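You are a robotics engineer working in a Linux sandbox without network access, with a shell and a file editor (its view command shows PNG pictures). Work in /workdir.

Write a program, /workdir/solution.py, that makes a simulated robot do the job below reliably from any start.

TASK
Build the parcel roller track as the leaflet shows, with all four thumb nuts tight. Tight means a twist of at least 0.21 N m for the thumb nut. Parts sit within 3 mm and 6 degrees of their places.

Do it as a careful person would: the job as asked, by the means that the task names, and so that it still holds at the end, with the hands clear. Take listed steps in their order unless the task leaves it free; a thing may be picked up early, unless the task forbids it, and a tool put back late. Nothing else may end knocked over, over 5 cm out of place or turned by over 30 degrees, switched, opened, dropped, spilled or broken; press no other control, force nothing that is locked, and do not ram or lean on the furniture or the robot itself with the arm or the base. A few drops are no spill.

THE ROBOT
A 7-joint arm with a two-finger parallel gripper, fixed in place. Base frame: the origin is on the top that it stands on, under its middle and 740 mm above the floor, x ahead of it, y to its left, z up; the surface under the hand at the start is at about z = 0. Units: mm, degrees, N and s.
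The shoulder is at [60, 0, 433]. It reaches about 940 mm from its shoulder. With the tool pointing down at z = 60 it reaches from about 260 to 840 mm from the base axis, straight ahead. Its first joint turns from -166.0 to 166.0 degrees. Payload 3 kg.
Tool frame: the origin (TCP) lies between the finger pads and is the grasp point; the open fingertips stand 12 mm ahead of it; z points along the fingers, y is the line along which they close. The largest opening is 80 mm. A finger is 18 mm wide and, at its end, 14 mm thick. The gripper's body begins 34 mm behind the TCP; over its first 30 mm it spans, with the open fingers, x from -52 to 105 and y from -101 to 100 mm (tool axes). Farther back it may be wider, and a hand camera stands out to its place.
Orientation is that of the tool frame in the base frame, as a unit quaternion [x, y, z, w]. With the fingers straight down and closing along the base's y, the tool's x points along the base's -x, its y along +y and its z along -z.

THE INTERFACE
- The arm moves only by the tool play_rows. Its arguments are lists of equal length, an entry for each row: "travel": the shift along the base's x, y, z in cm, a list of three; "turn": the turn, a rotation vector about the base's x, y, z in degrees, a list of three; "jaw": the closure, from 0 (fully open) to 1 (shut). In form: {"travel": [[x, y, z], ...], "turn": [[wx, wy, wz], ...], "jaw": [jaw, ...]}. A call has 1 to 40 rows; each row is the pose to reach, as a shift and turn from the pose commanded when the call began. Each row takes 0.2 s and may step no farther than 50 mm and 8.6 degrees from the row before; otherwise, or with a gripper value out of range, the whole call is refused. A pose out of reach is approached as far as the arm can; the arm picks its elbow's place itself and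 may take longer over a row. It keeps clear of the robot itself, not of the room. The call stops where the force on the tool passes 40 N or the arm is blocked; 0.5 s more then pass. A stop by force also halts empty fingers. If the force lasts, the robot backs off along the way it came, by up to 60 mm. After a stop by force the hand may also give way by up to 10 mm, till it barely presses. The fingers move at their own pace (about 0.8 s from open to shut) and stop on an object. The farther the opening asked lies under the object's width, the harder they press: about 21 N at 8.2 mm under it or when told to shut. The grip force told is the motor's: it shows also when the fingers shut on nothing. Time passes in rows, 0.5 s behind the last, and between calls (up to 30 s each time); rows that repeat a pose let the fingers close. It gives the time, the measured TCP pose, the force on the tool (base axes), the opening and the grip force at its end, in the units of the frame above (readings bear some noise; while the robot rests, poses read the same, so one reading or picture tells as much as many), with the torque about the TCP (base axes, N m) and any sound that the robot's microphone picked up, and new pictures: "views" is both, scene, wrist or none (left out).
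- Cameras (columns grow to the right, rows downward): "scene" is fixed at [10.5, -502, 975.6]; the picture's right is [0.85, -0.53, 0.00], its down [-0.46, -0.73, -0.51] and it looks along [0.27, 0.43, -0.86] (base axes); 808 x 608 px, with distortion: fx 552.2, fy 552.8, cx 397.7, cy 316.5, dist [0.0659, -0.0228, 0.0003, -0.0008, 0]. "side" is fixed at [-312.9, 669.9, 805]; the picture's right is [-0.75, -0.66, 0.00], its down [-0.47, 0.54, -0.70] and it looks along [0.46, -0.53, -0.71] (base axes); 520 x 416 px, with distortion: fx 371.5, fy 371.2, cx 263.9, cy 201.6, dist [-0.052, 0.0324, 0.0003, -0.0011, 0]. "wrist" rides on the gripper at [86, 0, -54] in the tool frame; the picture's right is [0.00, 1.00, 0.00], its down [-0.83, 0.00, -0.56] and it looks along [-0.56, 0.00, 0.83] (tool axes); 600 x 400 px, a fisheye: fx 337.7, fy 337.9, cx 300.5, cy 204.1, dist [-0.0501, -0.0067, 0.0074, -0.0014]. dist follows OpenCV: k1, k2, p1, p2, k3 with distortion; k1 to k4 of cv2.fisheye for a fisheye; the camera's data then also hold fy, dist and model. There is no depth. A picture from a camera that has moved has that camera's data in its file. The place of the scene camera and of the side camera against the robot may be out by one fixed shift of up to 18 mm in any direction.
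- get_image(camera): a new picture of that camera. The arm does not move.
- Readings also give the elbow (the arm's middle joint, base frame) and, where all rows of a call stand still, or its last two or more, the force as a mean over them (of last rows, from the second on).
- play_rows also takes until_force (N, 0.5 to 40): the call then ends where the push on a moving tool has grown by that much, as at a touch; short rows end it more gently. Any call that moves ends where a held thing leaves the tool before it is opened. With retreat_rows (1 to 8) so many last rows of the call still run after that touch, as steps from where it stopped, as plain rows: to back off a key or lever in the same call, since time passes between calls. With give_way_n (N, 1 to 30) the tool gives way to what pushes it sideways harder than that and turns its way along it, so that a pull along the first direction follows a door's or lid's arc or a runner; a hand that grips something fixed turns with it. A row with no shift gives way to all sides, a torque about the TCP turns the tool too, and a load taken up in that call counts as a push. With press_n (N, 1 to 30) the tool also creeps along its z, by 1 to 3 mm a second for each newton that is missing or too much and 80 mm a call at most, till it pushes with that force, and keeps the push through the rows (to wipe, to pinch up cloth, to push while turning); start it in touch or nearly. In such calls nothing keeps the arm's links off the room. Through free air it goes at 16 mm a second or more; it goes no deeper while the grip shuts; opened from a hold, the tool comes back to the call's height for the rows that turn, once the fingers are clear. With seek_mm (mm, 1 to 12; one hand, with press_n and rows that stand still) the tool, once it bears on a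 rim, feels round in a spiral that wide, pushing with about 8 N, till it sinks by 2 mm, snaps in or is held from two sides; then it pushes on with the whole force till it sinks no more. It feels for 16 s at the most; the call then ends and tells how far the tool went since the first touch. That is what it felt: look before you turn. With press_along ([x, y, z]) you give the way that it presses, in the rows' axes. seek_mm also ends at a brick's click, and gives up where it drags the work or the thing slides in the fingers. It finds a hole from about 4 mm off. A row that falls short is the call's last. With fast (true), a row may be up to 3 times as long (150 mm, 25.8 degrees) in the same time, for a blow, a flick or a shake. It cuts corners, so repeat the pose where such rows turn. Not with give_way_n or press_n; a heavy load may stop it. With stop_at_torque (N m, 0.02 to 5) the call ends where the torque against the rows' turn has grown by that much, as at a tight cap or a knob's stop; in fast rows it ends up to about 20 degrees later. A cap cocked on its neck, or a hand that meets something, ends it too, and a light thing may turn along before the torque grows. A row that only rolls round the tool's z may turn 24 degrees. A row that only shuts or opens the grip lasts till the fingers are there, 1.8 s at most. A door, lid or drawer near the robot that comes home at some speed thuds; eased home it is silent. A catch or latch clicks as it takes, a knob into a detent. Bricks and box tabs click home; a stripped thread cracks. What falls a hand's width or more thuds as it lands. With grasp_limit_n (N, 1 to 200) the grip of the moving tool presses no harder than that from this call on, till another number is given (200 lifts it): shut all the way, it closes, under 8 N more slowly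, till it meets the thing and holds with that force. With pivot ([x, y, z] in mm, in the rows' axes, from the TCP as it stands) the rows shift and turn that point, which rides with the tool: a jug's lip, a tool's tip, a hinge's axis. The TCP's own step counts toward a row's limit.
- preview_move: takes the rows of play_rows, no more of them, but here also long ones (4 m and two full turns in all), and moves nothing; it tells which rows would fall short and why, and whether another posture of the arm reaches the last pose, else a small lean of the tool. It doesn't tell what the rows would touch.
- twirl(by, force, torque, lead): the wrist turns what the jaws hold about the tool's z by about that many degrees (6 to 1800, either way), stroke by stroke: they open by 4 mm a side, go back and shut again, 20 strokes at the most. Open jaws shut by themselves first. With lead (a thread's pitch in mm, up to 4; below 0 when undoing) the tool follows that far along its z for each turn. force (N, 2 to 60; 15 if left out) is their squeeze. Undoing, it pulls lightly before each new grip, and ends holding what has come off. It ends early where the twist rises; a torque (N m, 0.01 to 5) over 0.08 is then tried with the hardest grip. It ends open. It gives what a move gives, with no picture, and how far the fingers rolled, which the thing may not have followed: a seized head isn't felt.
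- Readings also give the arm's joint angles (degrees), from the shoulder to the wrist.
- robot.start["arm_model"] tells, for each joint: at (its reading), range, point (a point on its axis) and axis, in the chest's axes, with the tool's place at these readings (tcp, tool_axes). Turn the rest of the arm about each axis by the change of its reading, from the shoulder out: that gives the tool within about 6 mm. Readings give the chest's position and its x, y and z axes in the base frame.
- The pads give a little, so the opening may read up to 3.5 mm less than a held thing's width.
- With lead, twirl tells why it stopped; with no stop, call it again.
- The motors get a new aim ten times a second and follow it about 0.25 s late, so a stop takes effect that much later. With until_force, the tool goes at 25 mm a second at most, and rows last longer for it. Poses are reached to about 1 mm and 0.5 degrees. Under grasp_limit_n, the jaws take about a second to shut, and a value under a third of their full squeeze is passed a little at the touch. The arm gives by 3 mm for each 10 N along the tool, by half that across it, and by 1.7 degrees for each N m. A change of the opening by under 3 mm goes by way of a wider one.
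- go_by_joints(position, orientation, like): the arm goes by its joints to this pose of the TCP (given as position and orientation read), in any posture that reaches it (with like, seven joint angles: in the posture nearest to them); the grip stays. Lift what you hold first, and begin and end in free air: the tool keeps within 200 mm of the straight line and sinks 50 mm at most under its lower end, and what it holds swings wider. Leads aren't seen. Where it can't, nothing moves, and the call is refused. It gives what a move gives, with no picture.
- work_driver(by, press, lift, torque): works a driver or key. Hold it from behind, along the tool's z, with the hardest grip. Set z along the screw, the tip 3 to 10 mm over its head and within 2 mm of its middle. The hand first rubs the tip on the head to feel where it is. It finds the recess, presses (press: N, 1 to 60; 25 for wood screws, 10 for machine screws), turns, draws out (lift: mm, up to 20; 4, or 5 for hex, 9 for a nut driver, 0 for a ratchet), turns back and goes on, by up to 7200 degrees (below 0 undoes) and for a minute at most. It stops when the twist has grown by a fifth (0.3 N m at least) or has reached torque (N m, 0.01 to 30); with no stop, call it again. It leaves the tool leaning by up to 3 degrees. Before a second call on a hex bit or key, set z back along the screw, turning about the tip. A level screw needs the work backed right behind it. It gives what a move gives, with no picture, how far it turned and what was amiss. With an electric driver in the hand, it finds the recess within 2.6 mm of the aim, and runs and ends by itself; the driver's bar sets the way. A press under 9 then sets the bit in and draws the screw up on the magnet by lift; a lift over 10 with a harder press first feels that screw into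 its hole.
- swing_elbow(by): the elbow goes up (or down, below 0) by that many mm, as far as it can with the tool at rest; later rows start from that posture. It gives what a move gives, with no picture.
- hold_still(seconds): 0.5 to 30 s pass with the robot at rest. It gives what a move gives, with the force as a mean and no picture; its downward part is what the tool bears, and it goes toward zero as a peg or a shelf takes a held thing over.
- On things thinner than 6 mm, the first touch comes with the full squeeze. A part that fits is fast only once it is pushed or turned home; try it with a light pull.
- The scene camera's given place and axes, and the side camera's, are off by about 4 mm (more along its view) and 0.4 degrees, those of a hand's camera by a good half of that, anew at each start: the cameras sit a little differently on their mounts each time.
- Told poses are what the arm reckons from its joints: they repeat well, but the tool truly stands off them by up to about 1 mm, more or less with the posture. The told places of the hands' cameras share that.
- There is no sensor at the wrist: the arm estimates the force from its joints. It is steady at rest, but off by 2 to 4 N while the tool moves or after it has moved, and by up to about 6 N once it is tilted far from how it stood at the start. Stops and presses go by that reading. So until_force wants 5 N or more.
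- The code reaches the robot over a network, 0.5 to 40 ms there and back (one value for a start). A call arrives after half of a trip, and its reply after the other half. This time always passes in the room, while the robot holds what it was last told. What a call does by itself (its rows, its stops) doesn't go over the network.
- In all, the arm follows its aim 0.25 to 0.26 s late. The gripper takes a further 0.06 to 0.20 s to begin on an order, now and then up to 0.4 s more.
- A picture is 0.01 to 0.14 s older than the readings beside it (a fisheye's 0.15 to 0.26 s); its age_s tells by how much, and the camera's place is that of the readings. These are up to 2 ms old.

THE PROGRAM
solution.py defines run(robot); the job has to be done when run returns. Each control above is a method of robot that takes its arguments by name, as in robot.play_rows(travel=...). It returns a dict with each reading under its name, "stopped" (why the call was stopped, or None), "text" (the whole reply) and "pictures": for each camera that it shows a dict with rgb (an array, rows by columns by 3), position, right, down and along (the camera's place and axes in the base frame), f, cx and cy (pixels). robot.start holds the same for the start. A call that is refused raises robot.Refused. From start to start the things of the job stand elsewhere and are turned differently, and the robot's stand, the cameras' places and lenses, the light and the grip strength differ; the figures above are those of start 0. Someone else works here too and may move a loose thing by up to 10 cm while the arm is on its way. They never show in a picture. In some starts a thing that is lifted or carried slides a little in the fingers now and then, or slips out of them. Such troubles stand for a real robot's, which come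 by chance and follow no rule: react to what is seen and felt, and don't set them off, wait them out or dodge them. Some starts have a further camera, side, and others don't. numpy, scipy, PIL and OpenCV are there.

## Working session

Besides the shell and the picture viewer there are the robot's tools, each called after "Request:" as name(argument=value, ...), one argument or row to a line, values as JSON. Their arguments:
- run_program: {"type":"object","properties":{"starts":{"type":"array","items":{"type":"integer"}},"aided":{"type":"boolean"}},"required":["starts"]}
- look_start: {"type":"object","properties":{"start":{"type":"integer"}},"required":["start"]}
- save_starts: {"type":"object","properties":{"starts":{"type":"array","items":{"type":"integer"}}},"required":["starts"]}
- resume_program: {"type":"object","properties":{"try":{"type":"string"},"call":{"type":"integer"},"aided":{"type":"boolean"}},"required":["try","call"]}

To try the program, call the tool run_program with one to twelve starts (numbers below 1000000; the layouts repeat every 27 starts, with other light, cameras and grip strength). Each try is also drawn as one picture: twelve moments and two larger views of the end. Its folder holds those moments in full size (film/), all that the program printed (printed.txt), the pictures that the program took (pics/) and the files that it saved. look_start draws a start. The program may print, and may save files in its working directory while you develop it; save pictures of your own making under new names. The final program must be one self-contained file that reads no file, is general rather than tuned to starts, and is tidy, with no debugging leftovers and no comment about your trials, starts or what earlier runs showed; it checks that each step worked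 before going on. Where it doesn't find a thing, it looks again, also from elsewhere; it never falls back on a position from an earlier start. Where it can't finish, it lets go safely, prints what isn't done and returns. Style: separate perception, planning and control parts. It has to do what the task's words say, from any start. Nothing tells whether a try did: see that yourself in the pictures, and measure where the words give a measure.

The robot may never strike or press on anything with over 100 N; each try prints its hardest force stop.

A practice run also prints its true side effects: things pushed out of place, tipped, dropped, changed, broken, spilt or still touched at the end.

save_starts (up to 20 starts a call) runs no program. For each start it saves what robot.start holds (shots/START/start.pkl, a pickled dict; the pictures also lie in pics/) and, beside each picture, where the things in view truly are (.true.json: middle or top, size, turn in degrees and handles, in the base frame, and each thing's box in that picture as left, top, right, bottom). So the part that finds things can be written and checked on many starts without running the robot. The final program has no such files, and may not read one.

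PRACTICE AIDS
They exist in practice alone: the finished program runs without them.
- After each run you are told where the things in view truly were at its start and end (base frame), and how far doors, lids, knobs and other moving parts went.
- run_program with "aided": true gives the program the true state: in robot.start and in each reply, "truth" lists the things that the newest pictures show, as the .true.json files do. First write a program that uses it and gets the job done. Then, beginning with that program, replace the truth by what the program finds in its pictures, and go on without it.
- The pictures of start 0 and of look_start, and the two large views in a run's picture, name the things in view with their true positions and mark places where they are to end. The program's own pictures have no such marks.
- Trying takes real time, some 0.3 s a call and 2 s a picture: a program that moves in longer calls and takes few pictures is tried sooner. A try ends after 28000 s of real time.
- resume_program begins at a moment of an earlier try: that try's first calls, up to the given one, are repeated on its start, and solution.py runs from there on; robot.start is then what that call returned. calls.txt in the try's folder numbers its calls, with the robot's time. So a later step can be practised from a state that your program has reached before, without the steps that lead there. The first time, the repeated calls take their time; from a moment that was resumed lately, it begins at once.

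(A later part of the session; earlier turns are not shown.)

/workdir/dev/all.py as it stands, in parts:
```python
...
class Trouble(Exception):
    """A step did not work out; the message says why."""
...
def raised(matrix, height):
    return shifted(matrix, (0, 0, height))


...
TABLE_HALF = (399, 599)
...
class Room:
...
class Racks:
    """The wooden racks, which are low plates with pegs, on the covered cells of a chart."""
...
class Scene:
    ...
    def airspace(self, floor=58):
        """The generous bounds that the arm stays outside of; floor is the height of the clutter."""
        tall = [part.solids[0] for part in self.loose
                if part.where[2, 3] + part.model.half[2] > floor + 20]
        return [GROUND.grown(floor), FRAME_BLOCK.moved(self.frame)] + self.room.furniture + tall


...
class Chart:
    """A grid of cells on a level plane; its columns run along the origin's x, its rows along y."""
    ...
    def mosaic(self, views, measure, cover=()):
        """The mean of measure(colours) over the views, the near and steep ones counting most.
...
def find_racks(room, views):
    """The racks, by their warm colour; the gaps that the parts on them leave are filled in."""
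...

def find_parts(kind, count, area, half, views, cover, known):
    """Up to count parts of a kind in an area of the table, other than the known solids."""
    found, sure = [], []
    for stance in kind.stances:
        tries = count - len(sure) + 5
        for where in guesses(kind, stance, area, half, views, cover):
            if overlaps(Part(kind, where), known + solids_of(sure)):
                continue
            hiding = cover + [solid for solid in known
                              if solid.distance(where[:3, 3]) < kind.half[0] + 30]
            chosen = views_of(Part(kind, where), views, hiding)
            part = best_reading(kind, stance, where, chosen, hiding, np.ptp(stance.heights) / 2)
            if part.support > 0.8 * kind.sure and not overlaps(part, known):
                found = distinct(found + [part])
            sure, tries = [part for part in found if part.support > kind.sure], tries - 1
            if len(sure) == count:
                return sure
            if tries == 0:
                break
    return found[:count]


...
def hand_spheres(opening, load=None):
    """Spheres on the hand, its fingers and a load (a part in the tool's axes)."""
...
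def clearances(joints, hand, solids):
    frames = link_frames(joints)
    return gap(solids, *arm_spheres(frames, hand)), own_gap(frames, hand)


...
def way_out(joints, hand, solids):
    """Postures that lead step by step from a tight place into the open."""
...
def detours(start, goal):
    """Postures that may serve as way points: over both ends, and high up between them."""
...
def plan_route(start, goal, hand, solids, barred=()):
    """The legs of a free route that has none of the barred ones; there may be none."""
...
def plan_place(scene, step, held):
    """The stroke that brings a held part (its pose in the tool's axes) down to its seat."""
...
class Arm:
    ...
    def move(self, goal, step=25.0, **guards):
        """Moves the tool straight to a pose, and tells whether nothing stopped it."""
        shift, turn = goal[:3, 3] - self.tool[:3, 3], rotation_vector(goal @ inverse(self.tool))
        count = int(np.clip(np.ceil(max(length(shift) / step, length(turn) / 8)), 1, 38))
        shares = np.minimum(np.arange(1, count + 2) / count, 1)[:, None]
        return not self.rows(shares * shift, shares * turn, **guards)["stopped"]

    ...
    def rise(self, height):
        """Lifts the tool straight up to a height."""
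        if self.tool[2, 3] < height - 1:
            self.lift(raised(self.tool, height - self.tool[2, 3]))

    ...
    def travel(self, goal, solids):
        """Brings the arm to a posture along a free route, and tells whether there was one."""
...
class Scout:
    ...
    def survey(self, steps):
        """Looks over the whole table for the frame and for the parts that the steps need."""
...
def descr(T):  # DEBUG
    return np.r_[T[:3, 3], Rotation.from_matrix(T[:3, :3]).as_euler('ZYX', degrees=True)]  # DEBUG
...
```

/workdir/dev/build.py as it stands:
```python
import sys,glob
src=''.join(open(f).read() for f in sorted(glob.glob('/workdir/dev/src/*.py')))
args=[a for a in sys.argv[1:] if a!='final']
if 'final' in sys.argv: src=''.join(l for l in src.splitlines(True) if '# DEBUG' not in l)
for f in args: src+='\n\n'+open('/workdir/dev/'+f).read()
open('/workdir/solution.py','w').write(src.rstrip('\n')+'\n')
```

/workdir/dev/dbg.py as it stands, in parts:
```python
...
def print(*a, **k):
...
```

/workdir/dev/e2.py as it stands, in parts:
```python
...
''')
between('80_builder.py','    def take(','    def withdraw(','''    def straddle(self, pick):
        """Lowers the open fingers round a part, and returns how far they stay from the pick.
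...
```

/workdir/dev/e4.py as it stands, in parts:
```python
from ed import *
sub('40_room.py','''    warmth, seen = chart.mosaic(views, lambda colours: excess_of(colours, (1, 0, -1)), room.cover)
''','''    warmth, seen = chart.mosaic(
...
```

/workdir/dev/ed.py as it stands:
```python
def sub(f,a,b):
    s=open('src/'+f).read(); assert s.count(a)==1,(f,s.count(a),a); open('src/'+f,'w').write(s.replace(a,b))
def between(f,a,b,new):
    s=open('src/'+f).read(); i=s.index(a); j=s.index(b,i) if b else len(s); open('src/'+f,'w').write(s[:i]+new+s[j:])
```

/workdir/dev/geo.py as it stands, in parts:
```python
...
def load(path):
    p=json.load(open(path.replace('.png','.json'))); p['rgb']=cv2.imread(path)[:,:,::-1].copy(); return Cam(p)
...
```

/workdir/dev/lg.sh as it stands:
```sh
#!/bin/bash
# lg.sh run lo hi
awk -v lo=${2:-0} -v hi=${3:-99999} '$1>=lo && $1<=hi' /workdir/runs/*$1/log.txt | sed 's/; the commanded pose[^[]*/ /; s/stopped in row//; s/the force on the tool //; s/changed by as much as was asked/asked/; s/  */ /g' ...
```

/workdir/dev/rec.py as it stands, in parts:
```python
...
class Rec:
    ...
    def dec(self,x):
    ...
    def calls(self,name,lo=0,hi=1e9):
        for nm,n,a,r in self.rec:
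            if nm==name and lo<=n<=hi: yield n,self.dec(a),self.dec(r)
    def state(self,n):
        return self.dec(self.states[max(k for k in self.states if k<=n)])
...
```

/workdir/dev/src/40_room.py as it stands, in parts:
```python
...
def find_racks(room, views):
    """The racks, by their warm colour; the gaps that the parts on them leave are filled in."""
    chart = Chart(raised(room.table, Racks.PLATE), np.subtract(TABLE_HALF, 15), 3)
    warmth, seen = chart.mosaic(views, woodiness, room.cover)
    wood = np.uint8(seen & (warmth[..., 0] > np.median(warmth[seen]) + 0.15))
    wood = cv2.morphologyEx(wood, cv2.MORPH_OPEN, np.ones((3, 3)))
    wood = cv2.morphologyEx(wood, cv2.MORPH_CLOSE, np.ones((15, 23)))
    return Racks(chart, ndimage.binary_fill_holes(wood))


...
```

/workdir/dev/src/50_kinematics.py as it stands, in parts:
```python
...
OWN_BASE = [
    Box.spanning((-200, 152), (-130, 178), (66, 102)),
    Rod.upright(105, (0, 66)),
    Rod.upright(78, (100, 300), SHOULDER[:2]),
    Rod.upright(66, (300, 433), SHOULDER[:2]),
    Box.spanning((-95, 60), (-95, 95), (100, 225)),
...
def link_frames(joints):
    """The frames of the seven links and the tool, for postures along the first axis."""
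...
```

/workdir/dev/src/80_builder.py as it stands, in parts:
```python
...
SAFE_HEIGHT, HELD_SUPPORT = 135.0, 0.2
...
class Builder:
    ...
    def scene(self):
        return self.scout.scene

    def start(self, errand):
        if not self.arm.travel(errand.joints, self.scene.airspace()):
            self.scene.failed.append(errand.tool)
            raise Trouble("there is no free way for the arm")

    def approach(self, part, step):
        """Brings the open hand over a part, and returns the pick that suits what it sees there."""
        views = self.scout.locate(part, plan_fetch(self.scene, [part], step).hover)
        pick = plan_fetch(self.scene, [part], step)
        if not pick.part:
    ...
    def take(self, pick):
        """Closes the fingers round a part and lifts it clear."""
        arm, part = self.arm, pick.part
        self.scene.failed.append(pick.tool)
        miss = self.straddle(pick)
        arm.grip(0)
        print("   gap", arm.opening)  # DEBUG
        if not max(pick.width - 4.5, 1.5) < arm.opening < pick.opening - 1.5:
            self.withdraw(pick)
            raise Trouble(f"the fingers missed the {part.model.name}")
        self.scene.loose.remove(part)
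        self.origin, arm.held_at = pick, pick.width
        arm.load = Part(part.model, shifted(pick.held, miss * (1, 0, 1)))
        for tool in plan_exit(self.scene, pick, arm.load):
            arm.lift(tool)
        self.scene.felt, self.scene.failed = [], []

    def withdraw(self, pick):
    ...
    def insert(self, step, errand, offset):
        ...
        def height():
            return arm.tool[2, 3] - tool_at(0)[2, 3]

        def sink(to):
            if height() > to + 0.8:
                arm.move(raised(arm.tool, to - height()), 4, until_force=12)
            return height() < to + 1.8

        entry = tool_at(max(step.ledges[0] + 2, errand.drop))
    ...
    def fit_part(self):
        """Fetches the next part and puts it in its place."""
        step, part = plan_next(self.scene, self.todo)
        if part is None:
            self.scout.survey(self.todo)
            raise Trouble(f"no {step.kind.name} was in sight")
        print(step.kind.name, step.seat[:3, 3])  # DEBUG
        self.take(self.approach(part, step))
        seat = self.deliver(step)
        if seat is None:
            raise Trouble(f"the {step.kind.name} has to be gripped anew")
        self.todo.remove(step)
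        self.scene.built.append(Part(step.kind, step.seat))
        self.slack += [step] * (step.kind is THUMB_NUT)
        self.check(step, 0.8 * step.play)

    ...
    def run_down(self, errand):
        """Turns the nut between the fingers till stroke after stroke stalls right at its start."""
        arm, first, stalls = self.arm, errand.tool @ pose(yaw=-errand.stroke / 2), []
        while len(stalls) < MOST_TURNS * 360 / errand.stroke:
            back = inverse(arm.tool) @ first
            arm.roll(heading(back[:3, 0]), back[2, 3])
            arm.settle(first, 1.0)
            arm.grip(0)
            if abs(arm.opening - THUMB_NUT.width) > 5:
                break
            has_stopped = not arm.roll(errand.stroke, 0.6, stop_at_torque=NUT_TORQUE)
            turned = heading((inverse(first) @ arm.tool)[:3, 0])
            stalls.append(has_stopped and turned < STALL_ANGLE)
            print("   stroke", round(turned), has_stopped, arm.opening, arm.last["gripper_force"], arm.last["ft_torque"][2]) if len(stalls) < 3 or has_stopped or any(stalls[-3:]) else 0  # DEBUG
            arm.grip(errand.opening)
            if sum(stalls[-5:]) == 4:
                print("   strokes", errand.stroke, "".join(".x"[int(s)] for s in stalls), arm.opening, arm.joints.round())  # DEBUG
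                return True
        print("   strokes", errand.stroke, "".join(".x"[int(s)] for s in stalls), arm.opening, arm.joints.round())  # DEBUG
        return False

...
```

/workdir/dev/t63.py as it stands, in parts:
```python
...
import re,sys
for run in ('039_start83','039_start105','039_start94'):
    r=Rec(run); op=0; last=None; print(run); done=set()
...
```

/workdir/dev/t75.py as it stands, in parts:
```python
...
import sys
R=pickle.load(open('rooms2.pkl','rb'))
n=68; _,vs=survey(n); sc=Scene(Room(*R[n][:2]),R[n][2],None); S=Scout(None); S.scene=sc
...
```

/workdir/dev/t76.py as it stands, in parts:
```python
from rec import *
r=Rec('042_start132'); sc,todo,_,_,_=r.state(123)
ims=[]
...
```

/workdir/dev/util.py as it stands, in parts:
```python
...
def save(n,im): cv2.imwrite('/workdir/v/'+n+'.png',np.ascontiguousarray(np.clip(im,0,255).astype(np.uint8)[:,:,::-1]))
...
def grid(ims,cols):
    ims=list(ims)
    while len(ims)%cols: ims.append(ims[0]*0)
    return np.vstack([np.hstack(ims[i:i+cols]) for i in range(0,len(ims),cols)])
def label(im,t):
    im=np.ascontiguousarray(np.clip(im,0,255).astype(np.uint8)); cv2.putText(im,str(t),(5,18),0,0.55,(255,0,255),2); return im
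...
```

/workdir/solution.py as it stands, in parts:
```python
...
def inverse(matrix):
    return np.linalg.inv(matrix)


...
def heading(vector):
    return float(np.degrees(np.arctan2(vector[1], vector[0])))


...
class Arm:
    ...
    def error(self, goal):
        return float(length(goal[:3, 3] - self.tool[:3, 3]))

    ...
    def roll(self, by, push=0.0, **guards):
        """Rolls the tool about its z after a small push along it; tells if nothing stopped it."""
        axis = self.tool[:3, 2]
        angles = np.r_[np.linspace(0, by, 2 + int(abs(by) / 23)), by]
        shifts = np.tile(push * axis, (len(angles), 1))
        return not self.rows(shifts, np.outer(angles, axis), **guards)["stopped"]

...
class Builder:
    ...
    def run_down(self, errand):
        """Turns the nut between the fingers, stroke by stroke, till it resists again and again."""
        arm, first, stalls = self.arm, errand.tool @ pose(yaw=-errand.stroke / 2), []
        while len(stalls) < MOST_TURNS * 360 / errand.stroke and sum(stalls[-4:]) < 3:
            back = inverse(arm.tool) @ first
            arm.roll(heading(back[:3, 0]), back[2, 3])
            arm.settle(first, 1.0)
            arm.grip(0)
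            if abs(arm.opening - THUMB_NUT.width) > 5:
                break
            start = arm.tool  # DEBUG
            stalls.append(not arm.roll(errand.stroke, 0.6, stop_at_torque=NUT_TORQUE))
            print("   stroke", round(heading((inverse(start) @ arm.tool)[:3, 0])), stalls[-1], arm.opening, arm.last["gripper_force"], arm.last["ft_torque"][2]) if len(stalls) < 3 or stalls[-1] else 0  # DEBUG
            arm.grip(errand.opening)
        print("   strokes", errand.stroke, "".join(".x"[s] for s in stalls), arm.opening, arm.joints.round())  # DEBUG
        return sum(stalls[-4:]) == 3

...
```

View /workdir/v/a.png

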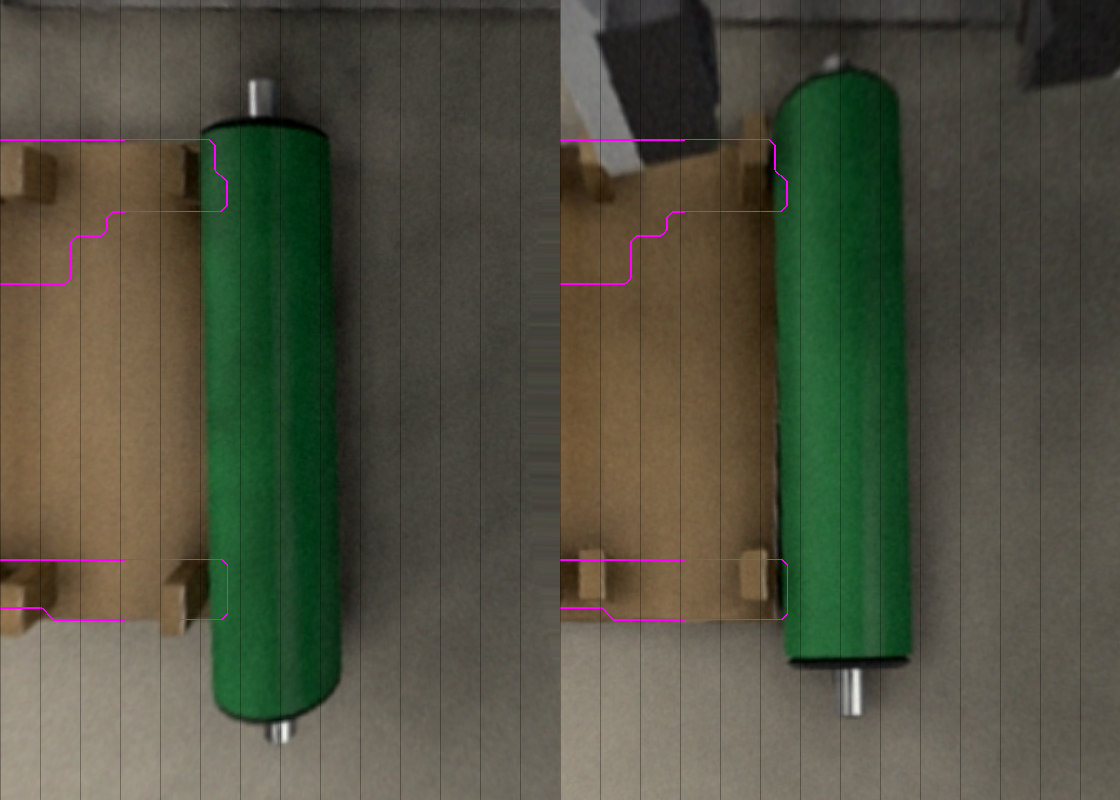

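```bash
cd /workdir/dev; cat > t77.py <<'E'
from rec import *
ims=[]
for run in ('042_start132','042_start110','042_start95','042_start113'):
    r=Rec(run); vs=next(r.calls('find_parts'))[1][4]; s=r.dec(r.states[min(k for k in r.states if k)])[0]; room=s.room
    chart=Chart(raised(room.table,Racks.PLATE),np.subtract(TABLE_HALF,15),3)
    rgb,seen=chart.mosaic(vs,lambda c:c,room.cover); w,_=chart.mosaic(vs,woodiness,room.cover); med=np.median(w[seen]); print(med)
    R=find_racks(room,vs); rgb[np.abs(R.margins)<2]=(255,0,255)
    ims+=[rgb,np.repeat((w-med)*600+60,3,2)]
save('a',cv2.resize(grid(ims,4),None,fx=1.5,fy=1.5))
E
OMP_NUM_THREADS=1 python3 t77.py
```

```text
0.13724938
0.14451423
0.14157015
0.13274378
```

View /workdir/v/a.png

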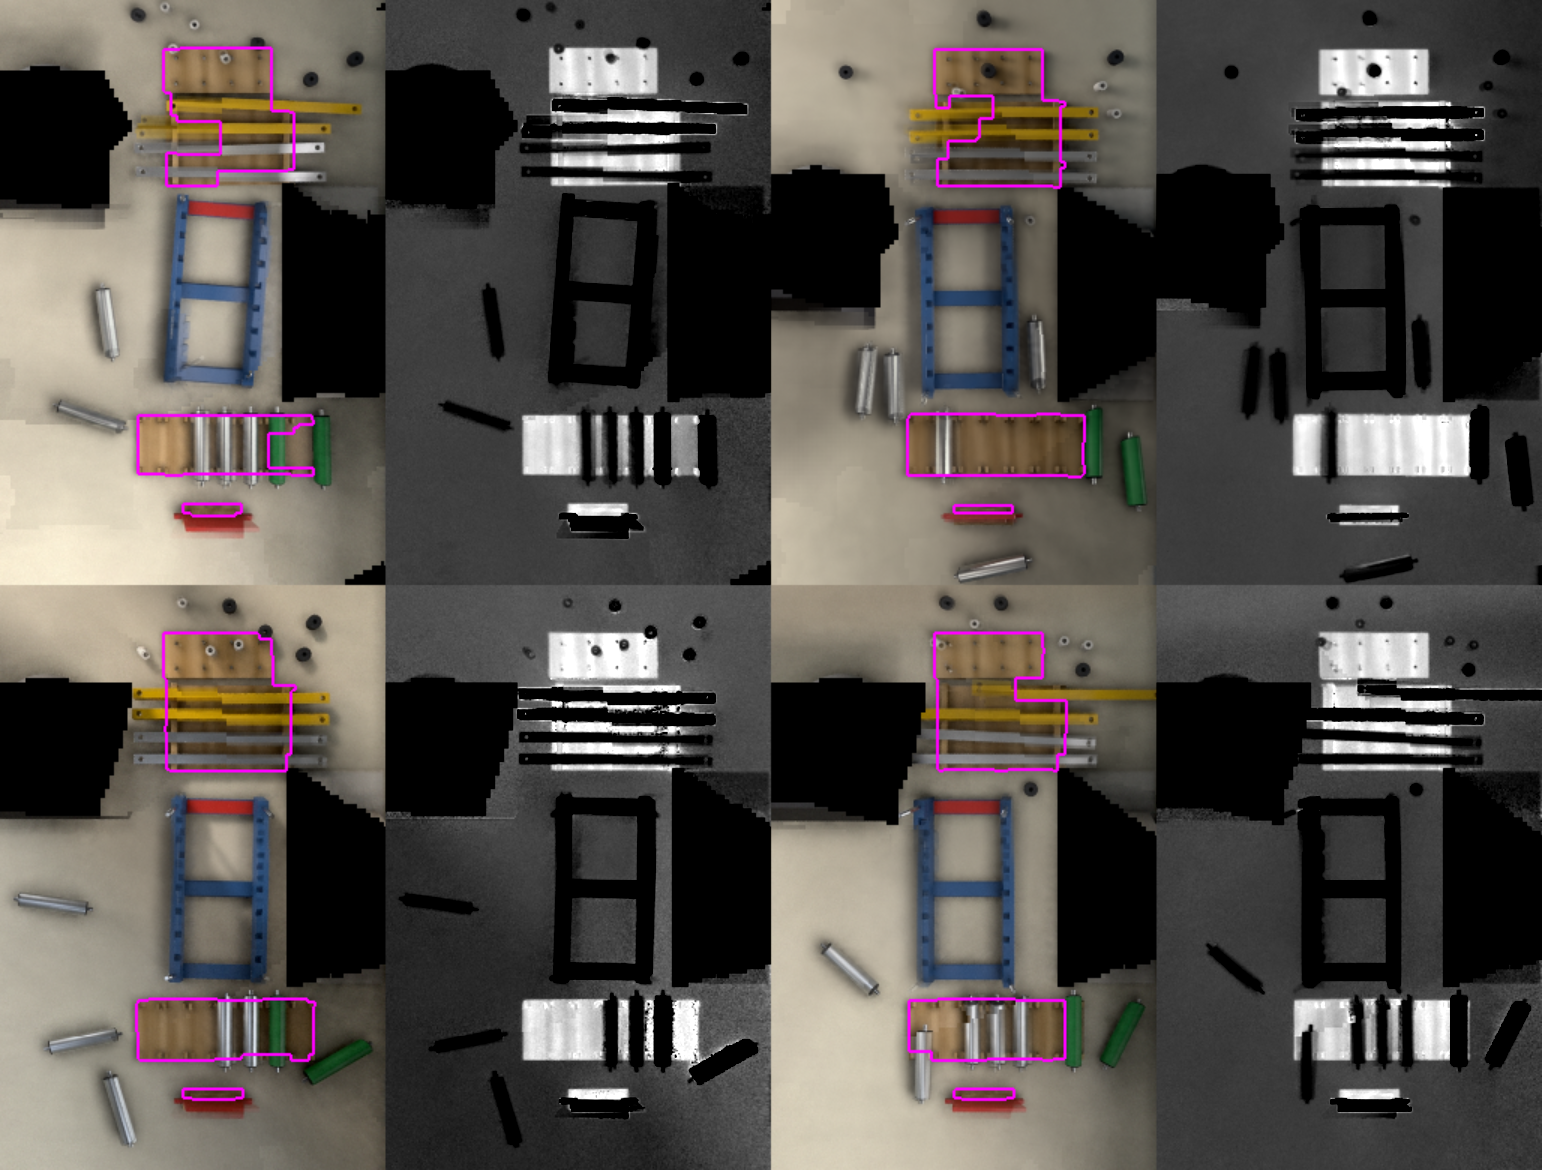

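```bash
cd /workdir/dev; python3 - <<'E'
from ed import *
sub('40_room.py','np.median(warmth[seen]) + 0.15))','np.median(warmth[seen]) + 0.105))')
E
cat > t78.py <<'E'
from rec import *
R=pickle.load(open('rooms2.pkl','rb')); ims=[]
def one(room,vs,name):
    chart=Chart(raised(room.table,Racks.PLATE),np.subtract(TABLE_HALF,15),3)
    rgb,seen=chart.mosaic(vs,lambda c:c,room.cover); K=find_racks(room,vs); rgb[np.abs(K.margins)<3]=(255,0,255); ims.append(label(rgb,name))
for run in ('042_start132','042_start110','042_start95','042_start113','039_start83'):
    r=Rec(run); one(r.dec(r.states[min(k for k in r.states if k)])[0].room,next(r.calls('find_parts'))[1][4],run[9:])
for n in range(54,81): one(Room(*R[n][:2]),survey(n)[1],n)
save('a',cv2.resize(grid(ims,8),None,fx=.85,fy=.85,interpolation=cv2.INTER_AREA))
E
OMP_NUM_THREADS=1 python3 t78.py
```

```text
(no output)
```

View /workdir/v/a.png

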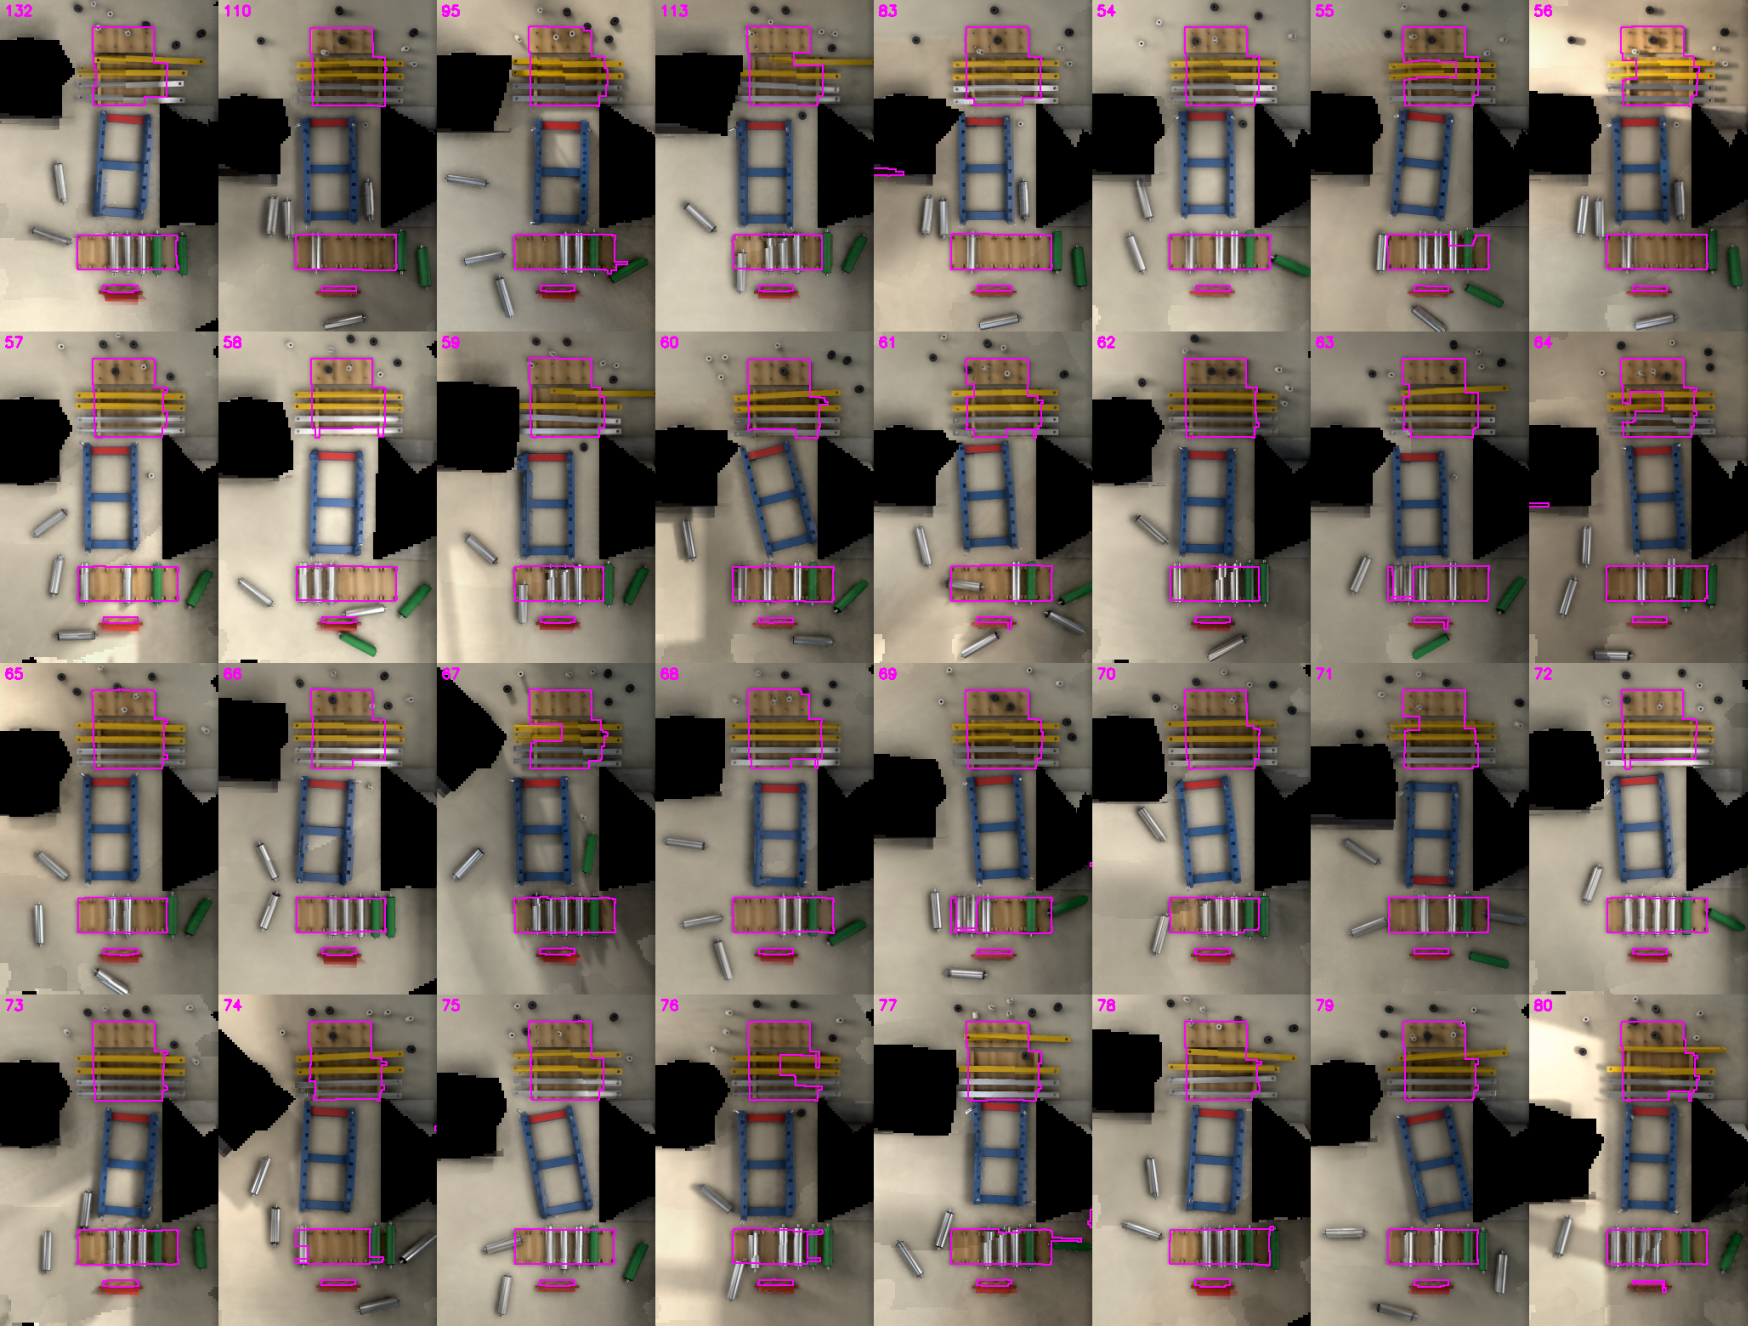

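```bash
cd /workdir/dev; python3 - <<'E'
from ed import *
sub('40_room.py','''    wood = cv2.morphologyEx(wood, cv2.MORPH_CLOSE, np.ones((15, 23)))
    return Racks(chart, ndimage.binary_fill_holes(wood))
''','''    labels, count = ndimage.label(cv2.morphologyEx(wood, cv2.MORPH_CLOSE, np.ones((15, 23))))
    for cells in (labels == label + 1 for label in range(count)):
        wood[(cells.cumsum(axis=0) > 0) & (cells[::-1].cumsum(axis=0)[::-1] > 0)] = 1
    return Racks(chart, ndimage.binary_opening(wood, np.ones((5, 5))))
''')
E
OMP_NUM_THREADS=1 python3 t78.py; sed -n 570,587p ../runs/042_start110/calls.txt | tr '\n' ';'; cat > t79.py <<'E'
from rec import *
r=Rec('042_start110')
for n in sorted(r.tools):
    if 550<=n<=625: print(n,descr(r.tools[n][0]).round(1))
E
OMP_NUM_THREADS=1 python3 t79.py
```

```text
570 1032.1 s play_rows;571 1032.8 s play_rows;572 1033.5 s play_rows;573 1034.6 s play_rows;574 1035.7 s play_rows;575 1037.3 s go_by_joints;576 1038.9 s go_by_joints;577 1040.4 s go_by_joints;578 1041.9 s go_by_joints;579 1042.6 s play_rows;580 1044.8 s go_by_joints;581 1046.9 s go_by_joints;582 1049.0 s go_by_joints;583 1049.7 s play_rows;584 1052.2 s go_by_joints;585 1054.0 s go_by_joints;586 1054.9 s play_rows;587 1056.0 s play_rows;553 [ 247.1  -18.4  156.7 -150.9  -14.7 -179.9]
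558 [342.  175.2 185.  -21.9   9.  168.1]
562 [ 333.3  178.9  186.4  158.4   -9.2 -167.9]
570 [ 246.8  -18.5  156.9 -150.7  -14.9 -180. ]
583 [342.3 175.7 184.9 -21.8   8.9 167.8]
587 [ 333.1  179.   186.6  158.1   -9.  -167.7]
597 [ 104.2  494.6  202.9 -179.9    0.1 -179.8]
599 [126.1 472.  203.  -90.2  -0.1 179.8]
601 [126.6 522.4  92.9 -90.2  -0.1 179.8]
604 [ 126.5  494.4  101.3 -179.9    0.3 -180. ]
616 [ 222.1  -16.1  133.7  -30.5   -0.2 -179.9]
623 [ 223.   -15.8   97.8  -30.9    0.4 -179.9]
```

View /workdir/v/a.png

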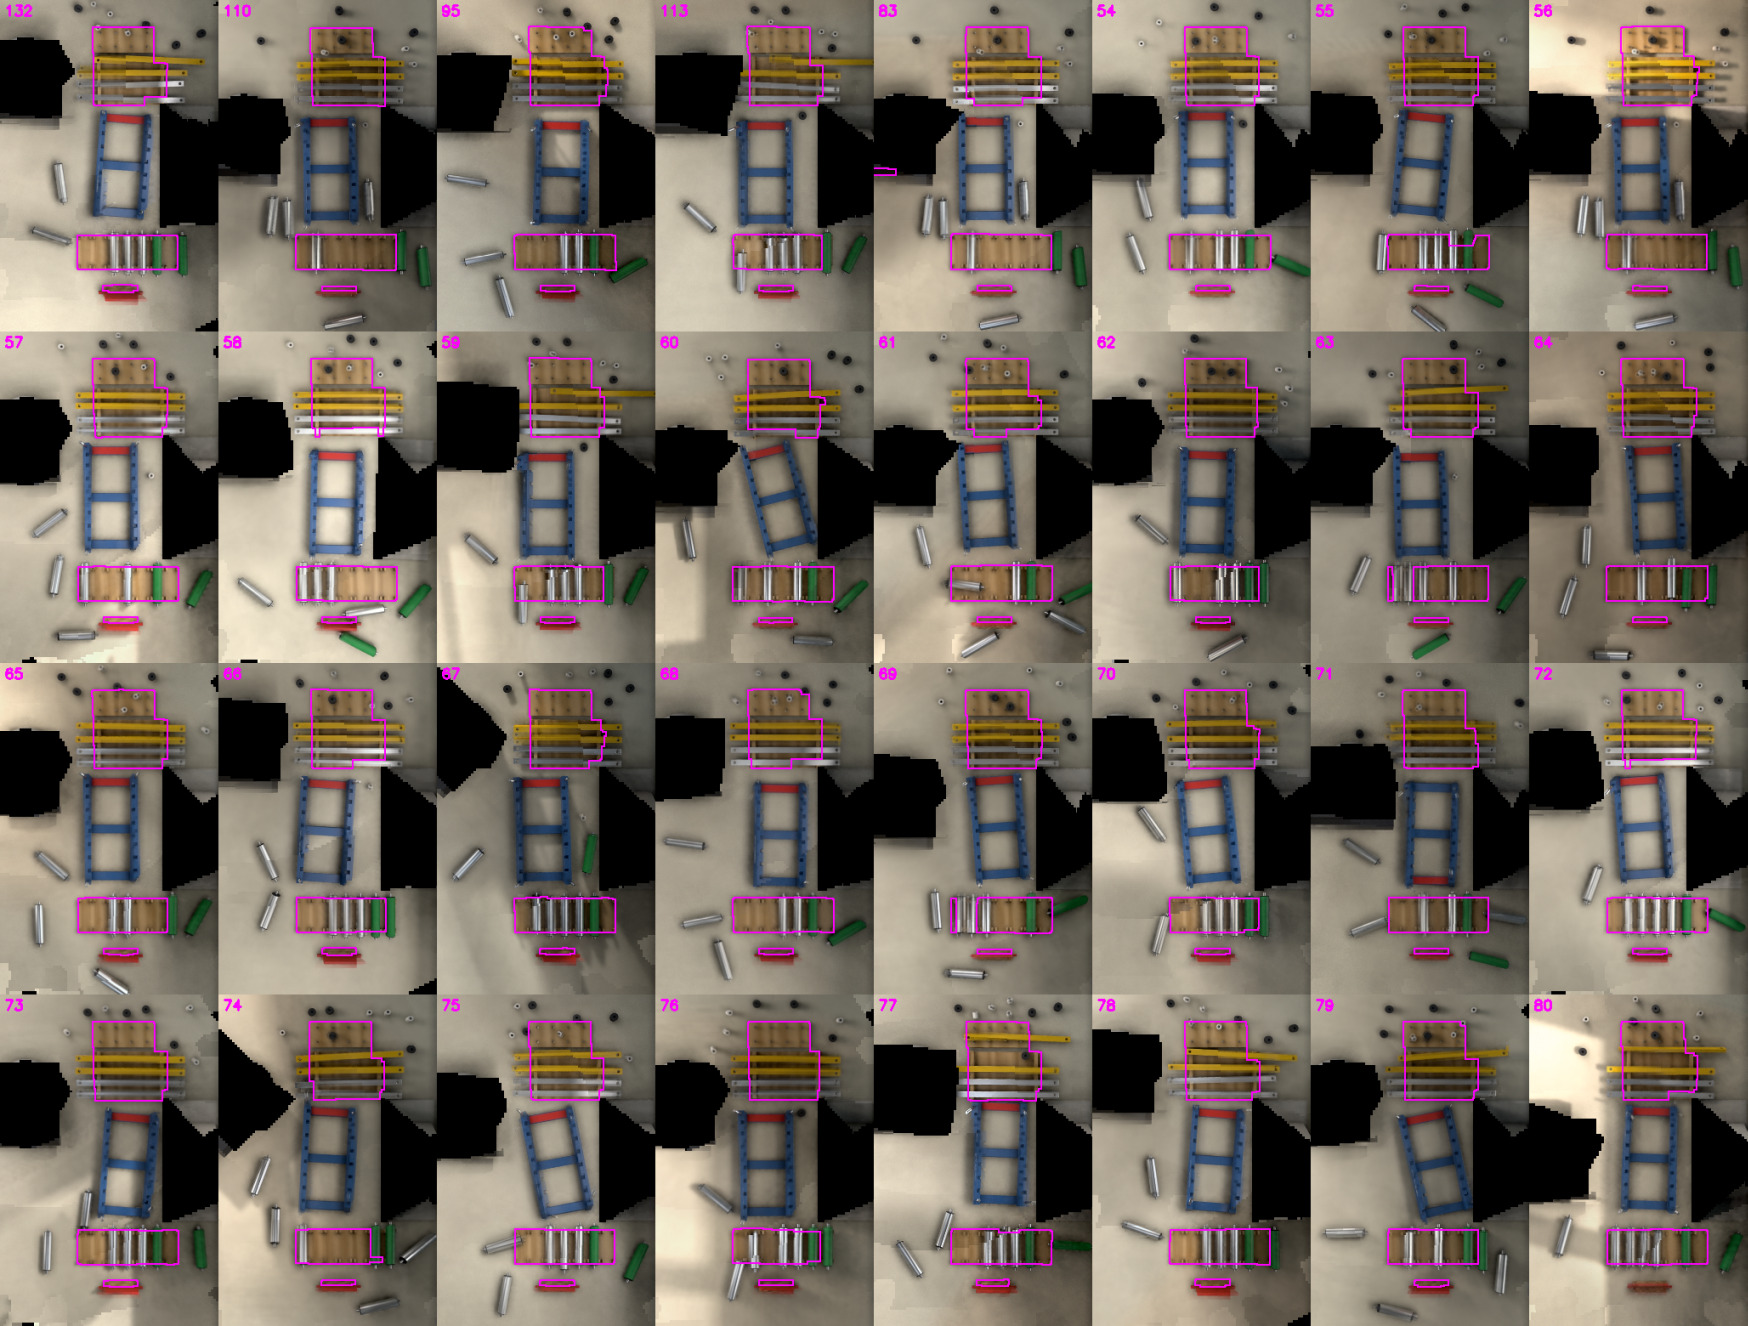

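```bash
cd /workdir/dev; cat > t80.py <<'E'
from rec import *
r=Rec('042_start113'); sc,todo,_,load,j=r.state(320)
print(j,descr(link_frames(j)[-1][0]),descr(load.where))
st=todo[0]; e=plan_place(sc,st,load.where); print(e.joints,e.cost)
H=hand_spheres(18.6,load); air=sc.airspace()
print(clearances(np.array([j,e.joints]),H,air))
t=time.time(); print(len(plan_route(j,e.joints,H,air)),time.time()-t)
for nm,c in (('out',way_out(j,H,air)),('back',way_out(e.joints,H,air))):
    for q in c: print(nm,q.round(),descr(link_frames(q)[-1][0]).round(),np.round(clearances(q[None],H,air)).ravel())
ds=np.array(detours(j,e.joints)); print(np.c_[ds,np.transpose(clearances(ds,H,air))].round())
print([ (type(s).__name__,s.frame[:3,3],s.half) for s in OWN_BASE])
E
OMP_NUM_THREADS=1 python3 t80.py; ./lg.sh 042_start113 337 372 140; grep -n "def own_gap" -A22 src/50_kinematics.py
```

```text
[ 35.6  12.6  -9.5 166.3  58.    2.6 -29.9] [350.51  57.4  134.53 178.25  -0.16 179.93] [  0.16   0.     3.88 180.     0.   180.  ]
[  58.35   17.74    0.06  162.23  -33.94    0.03 -182.  ] 2.3310953091349775
(array([19.41, 14.5 ]), array([27.59, 40.91]))
3 2.118419885635376
out [ 49.   7. -35. 168.  30.   8. -14.] [376.  31. 161. 178.  -0. 180.] [45. 58.]
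out [ 43.   7. -36. 168.  32.   8. -23.] [376. -14. 161. 178.  -0. 180.] [81. 54.]
out [ 36.   8. -37. 167.  33.   9. -32.] [376. -59. 161. 178.  -0. 180.] [81. 63.]
out [ 36.   8. -37. 167.  33.   9. -32.] [376. -59. 161. 178.  -0. 180.] [81. 63.]
out [ 36.   8. -37. 167.  33.   9. -32.] [376. -59. 161. 178.  -0. 180.] [81. 63.]
out [ 36.   8. -37. 167.  33.   9. -32.] [376. -59. 161. 178.  -0. 180.] [81. 63.]
back [  50.    6.   14.  167.  -11.    8. -200.] [ 191.  307.  163.   94.    0. -180.] [59. 66.]
back [  85.   -6.  -20.  168.   -7.   18. -203.] [ 191.  307.  208.   94.    0. -180.] [104. 104.]
back [  84.   -9.  -17.  163.   -6.   26. -202.] [ 191.  339.  240.   94.    0. -180.] [136. 131.]
back [  87.  -10.  -17.  157.   -5.   33. -200.] [ 191.  371.  272.   94.    0. -180.] [168. 156.]
back [  87.  -10.  -17.  157.   -5.   33. -200.] [ 191.  371.  272.   94.    0. -180.] [168. 156.]
back [  87.  -10.  -17.  157.   -5.   33. -200.] [ 191.  371.  272.   94.    0. -180.] [168. 156.]
[[ 128.   59.  -95.  168.   78.   62.  -36.   32.   43.]
 [  53.    9.  -34.  163.   27.   11.   -6.    8.   85.]
 [  28.   -4.  -17.  156.   -2.   28.   14.   -2.  145.]
 [  85.   -6.  -20.  168.   -7.   18. -203.  105.  104.]
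 [  48.   13.   13.  160.  -21.    8. -192.   45.   67.]
 [ 139.   -3.  -73.  156.   -6.   25. -203.  125.  136.]
 [  11.  -20.    0.  157.    0.   44.  -30.   10.  154.]
 [  11.   -3.    0.  139.    0.   44.  -30.  -36.  253.]
 [  11.  -13.    0.  138.    0.   55.  -30.  -10.  237.]
 [  11.  -20.    0.  157.    0.   44. -106.   59.  190.]
 [  11.   -3.    0.  139.    0.   44. -106.  -38.  281.]
 [  11.  -13.    0.  138.    0.   55. -106.   34.  284.]
 [  11.  -20.    0.  157.    0.   44. -182.  -29.  116.]
 [  11.   -3.    0.  139.    0.   44. -182.  -69.  218.]
 [  11.  -13.    0.  138.    0.   55. -182.  -49.  209.]
 [  67.  -20.    0.  157.    0.   44.  -30.  219.  154.]
 [  67.   -3.    0.  139.    0.   44.  -30.  224.  253.]
 [  67.  -13.    0.  138.    0.   55.  -30.  255.  237.]
 [  67.  -20.    0.  157.    0.   44. -106.  189.  190.]
 [  67.   -3.    0.  139.    0.   44. -106.  148.  281.]
 [  67.  -13.    0.  138.    0.   55. -106.  162.  278.]
 [  67.  -20.    0.  157.    0.   44. -182.  219.  116.]
 [  67.   -3.    0.  139.    0.   44. -182.  224.  218.]
 [  67.  -13.    0.  138.    0.   55. -182.  260.  209.]
 [  39.  -20.    0.  157.    0.   44.  -30.  131.  154.]
 [  39.   -3.    0.  139.    0.   44.  -30.   54.  253.]
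 [  39.  -13.    0.  138.    0.   55.  -30.  100.  237.]
 [  39.  -20.    0.  157.    0.   44. -106.   75.  190.]
 [  39.   -3.    0.  139.    0.   44. -106.   -6.  281.]
 [  39.  -13.    0.  138.    0.   55. -106.   39.  284.]
 [  39.  -20.    0.  157.    0.   44. -182.   86.  116.]
 [  39.   -3.    0.  139.    0.   44. -182.    5.  218.]
 [  39.  -13.    0.  138.    0.   55. -182.   44.  209.]
 [  36.   -5.   -5.  150.   19.   15. -132.  -34.  227.]
 [  36.   -5.   -5.  150.   38.   15.  -82.   16.  227.]
 [  58.   -5.    0.  150.  -11.   15.  -80.  106.  215.]
 [  58.   -5.    0.  150.  -22.   15. -130.  120.  202.]]
[('Box', array([-24.,  24.,  84.]), array([176., 154.,  18.])), ('Rod', array([ 0.,  0., 33.]), array([105., 105.,  33.])), ('Rod', array([ 60.,   0., 200.]), array([ 78.,  78., 100.])), ('Rod', array([ 60. ,   0. , 366.5]), array([66. , 66. , 66.5])), ('Box', array([-17.5,   0. , 162.5]), array([77.5, 95. , 62.5])), ('Rod', array([-155.,  130.,  800.]), array([ 45.,  45., 700.]))]
 337 584 search [(array([ 76.7, 742.8, 2.3, 15.5, 0.3, 0. ]), 0.57)]
 337 584 keeper bar [ 0. -78. 42.]
 349 607 see [318.5 15.8 20.3 2.1 0.7 -0. ] [0.5 0.3 0.8] 0.58 0.62 0
 349 607 pick 7 [-0. 4. 0.] 1 25 [ -14. 22. -1. 159. -105. -0. -92.]
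 354 617 see [318.2 15.4 19.1 2.3 0. 0. ] [-0.2 -0.4 -1.2] 0.59 0.66 0
 357 622 miss [-0.2 0.2 -0.2]
 358 623 gap 18.3
 361 628 place 2 22 [ 67. 17. -0. 164. -2. -1. -26.]
 366 636 held [ 0. -0.1 0.3 0. 0.2 0. ] 0.66
 366 636 frame 7.6 0.68
118:def own_gap(frames, hand=HAND_SPHERES):
119-    """How far the wrist and the hand stay from the robot's base, shoulder and upper arm."""
120-    centres, radii = arm_spheres(frames, hand)
121-    trunk = np.vstack([sphere_row((0, 0, -60), (0, 0, 60), 64, 3), [(0, -110, 0, 62)]])
122-    outer, outer_radii = centres[:, 11:], radii[11:]
123-    between = length(outer[:, :, None] - carried(frames[1], trunk)[:, None])
124-    return np.minimum((between - outer_radii[:, None] - trunk[:, 3]).min(axis=(1, 2)),
125-                      gap(OWN_BASE, outer, outer_radii))
126-
127-
```

```bash
cd /workdir/dev; python3 - <<'E'
from ed import *
f='80_builder.py'
sub(f,'''    def start(self, errand):
        if not self.arm.travel(errand.joints, self.scene.airspace()):
            self.scene.failed.append(errand.tool)
            raise Trouble("there is no free way for the arm")
''','''    def start(self, errand):
        """Brings the arm to where an errand begins, if need be from higher up."""
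        for _ in range(2):
            if self.arm.travel(errand.joints, self.scene.airspace()):
                return
            self.arm.rise(SAFE_HEIGHT)
        self.scene.failed.append(errand.tool)
        raise Trouble("there is no free way for the arm")
''')
sub(f,'''        self.scene.felt, self.scene.failed = [], []
''','''        self.scene.felt, self.scene.failed = [], self.scene.failed[:-1]
''')
sub(f,'''            if height() > to + 0.8:
                arm.move(raised(arm.tool, to - height()), 4, until_force=12)
            return''','''            if height() > to + 0.8:
                is_unhindered = arm.move(raised(arm.tool, to - height()), 4, until_force=12)
                self.scene.failed += [errand.tool] * (is_unhindered and bool(height() > to + 4))
            return''')
sub(f,'''        self.todo.remove(step)
        self.scene.built.append''','''        self.todo.remove(step)
        self.scene.failed = []
        self.scene.built.append''')
E
grep -n "def sink" -A6 src/80_builder.py; grep -n "def are_close" -A5 src/10_geometry.py;  grep -n "def heading" -A4 src/10_geometry.py
```

```text
130:        def sink(to):
131-            if height() > to + 0.8:
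132-                is_unhindered = arm.move(raised(arm.tool, to - height()), 4, until_force=12)
133-                self.scene.failed += [errand.tool] * (is_unhindered and bool(height() > to + 4))
134-            return height() < to + 1.8
135-
136-        entry = tool_at(max(step.ledges[0] + 2, errand.drop))
67:def are_close(first, second, shift, turn):
68-    return bool(length(first[:3, 3] - second[:3, 3]) < shift
69-                and length(rotation_vector(first @ inverse(second))) < turn)
70-
71-
72-def line_samples(start, end, step):
46:def heading(vector):
47-    return float(np.degrees(np.arctan2(vector[1], vector[0])))
48-
49-
50-def wrapped(angle, period=360.0):
```

```bash
cd /workdir/dev; python3 - <<'E'
from ed import *
f='80_builder.py'
sub(f,'''            if height() > to + 0.8:
                is_unhindered = arm.move(raised(arm.tool, to - height()), 4, until_force=12)
                self.scene.failed += [errand.tool] * (is_unhindered and bool(height() > to + 4))
''','''            goal = raised(arm.tool, to - height())
            if height() > to + 0.8 and arm.move(goal, 4, until_force=12) and arm.error(goal) > 4:
                print("   fell short", round(height() - to, 1))  # DEBUG
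                self.scene.failed.append(errand.tool)
''')
sub(f,'''            has_stopped = not arm.roll(''','''            start = arm.tool
            has_stopped = not arm.roll(''')
sub(f,'''turned = heading((inverse(first) @ arm.tool)''','''turned = heading((inverse(start) @ arm.tool)''')
E
python3 build.py dbg.py; python3 -c "import ast;ast.parse(open('/workdir/solution.py').read())"
```

```text
(no output)
```

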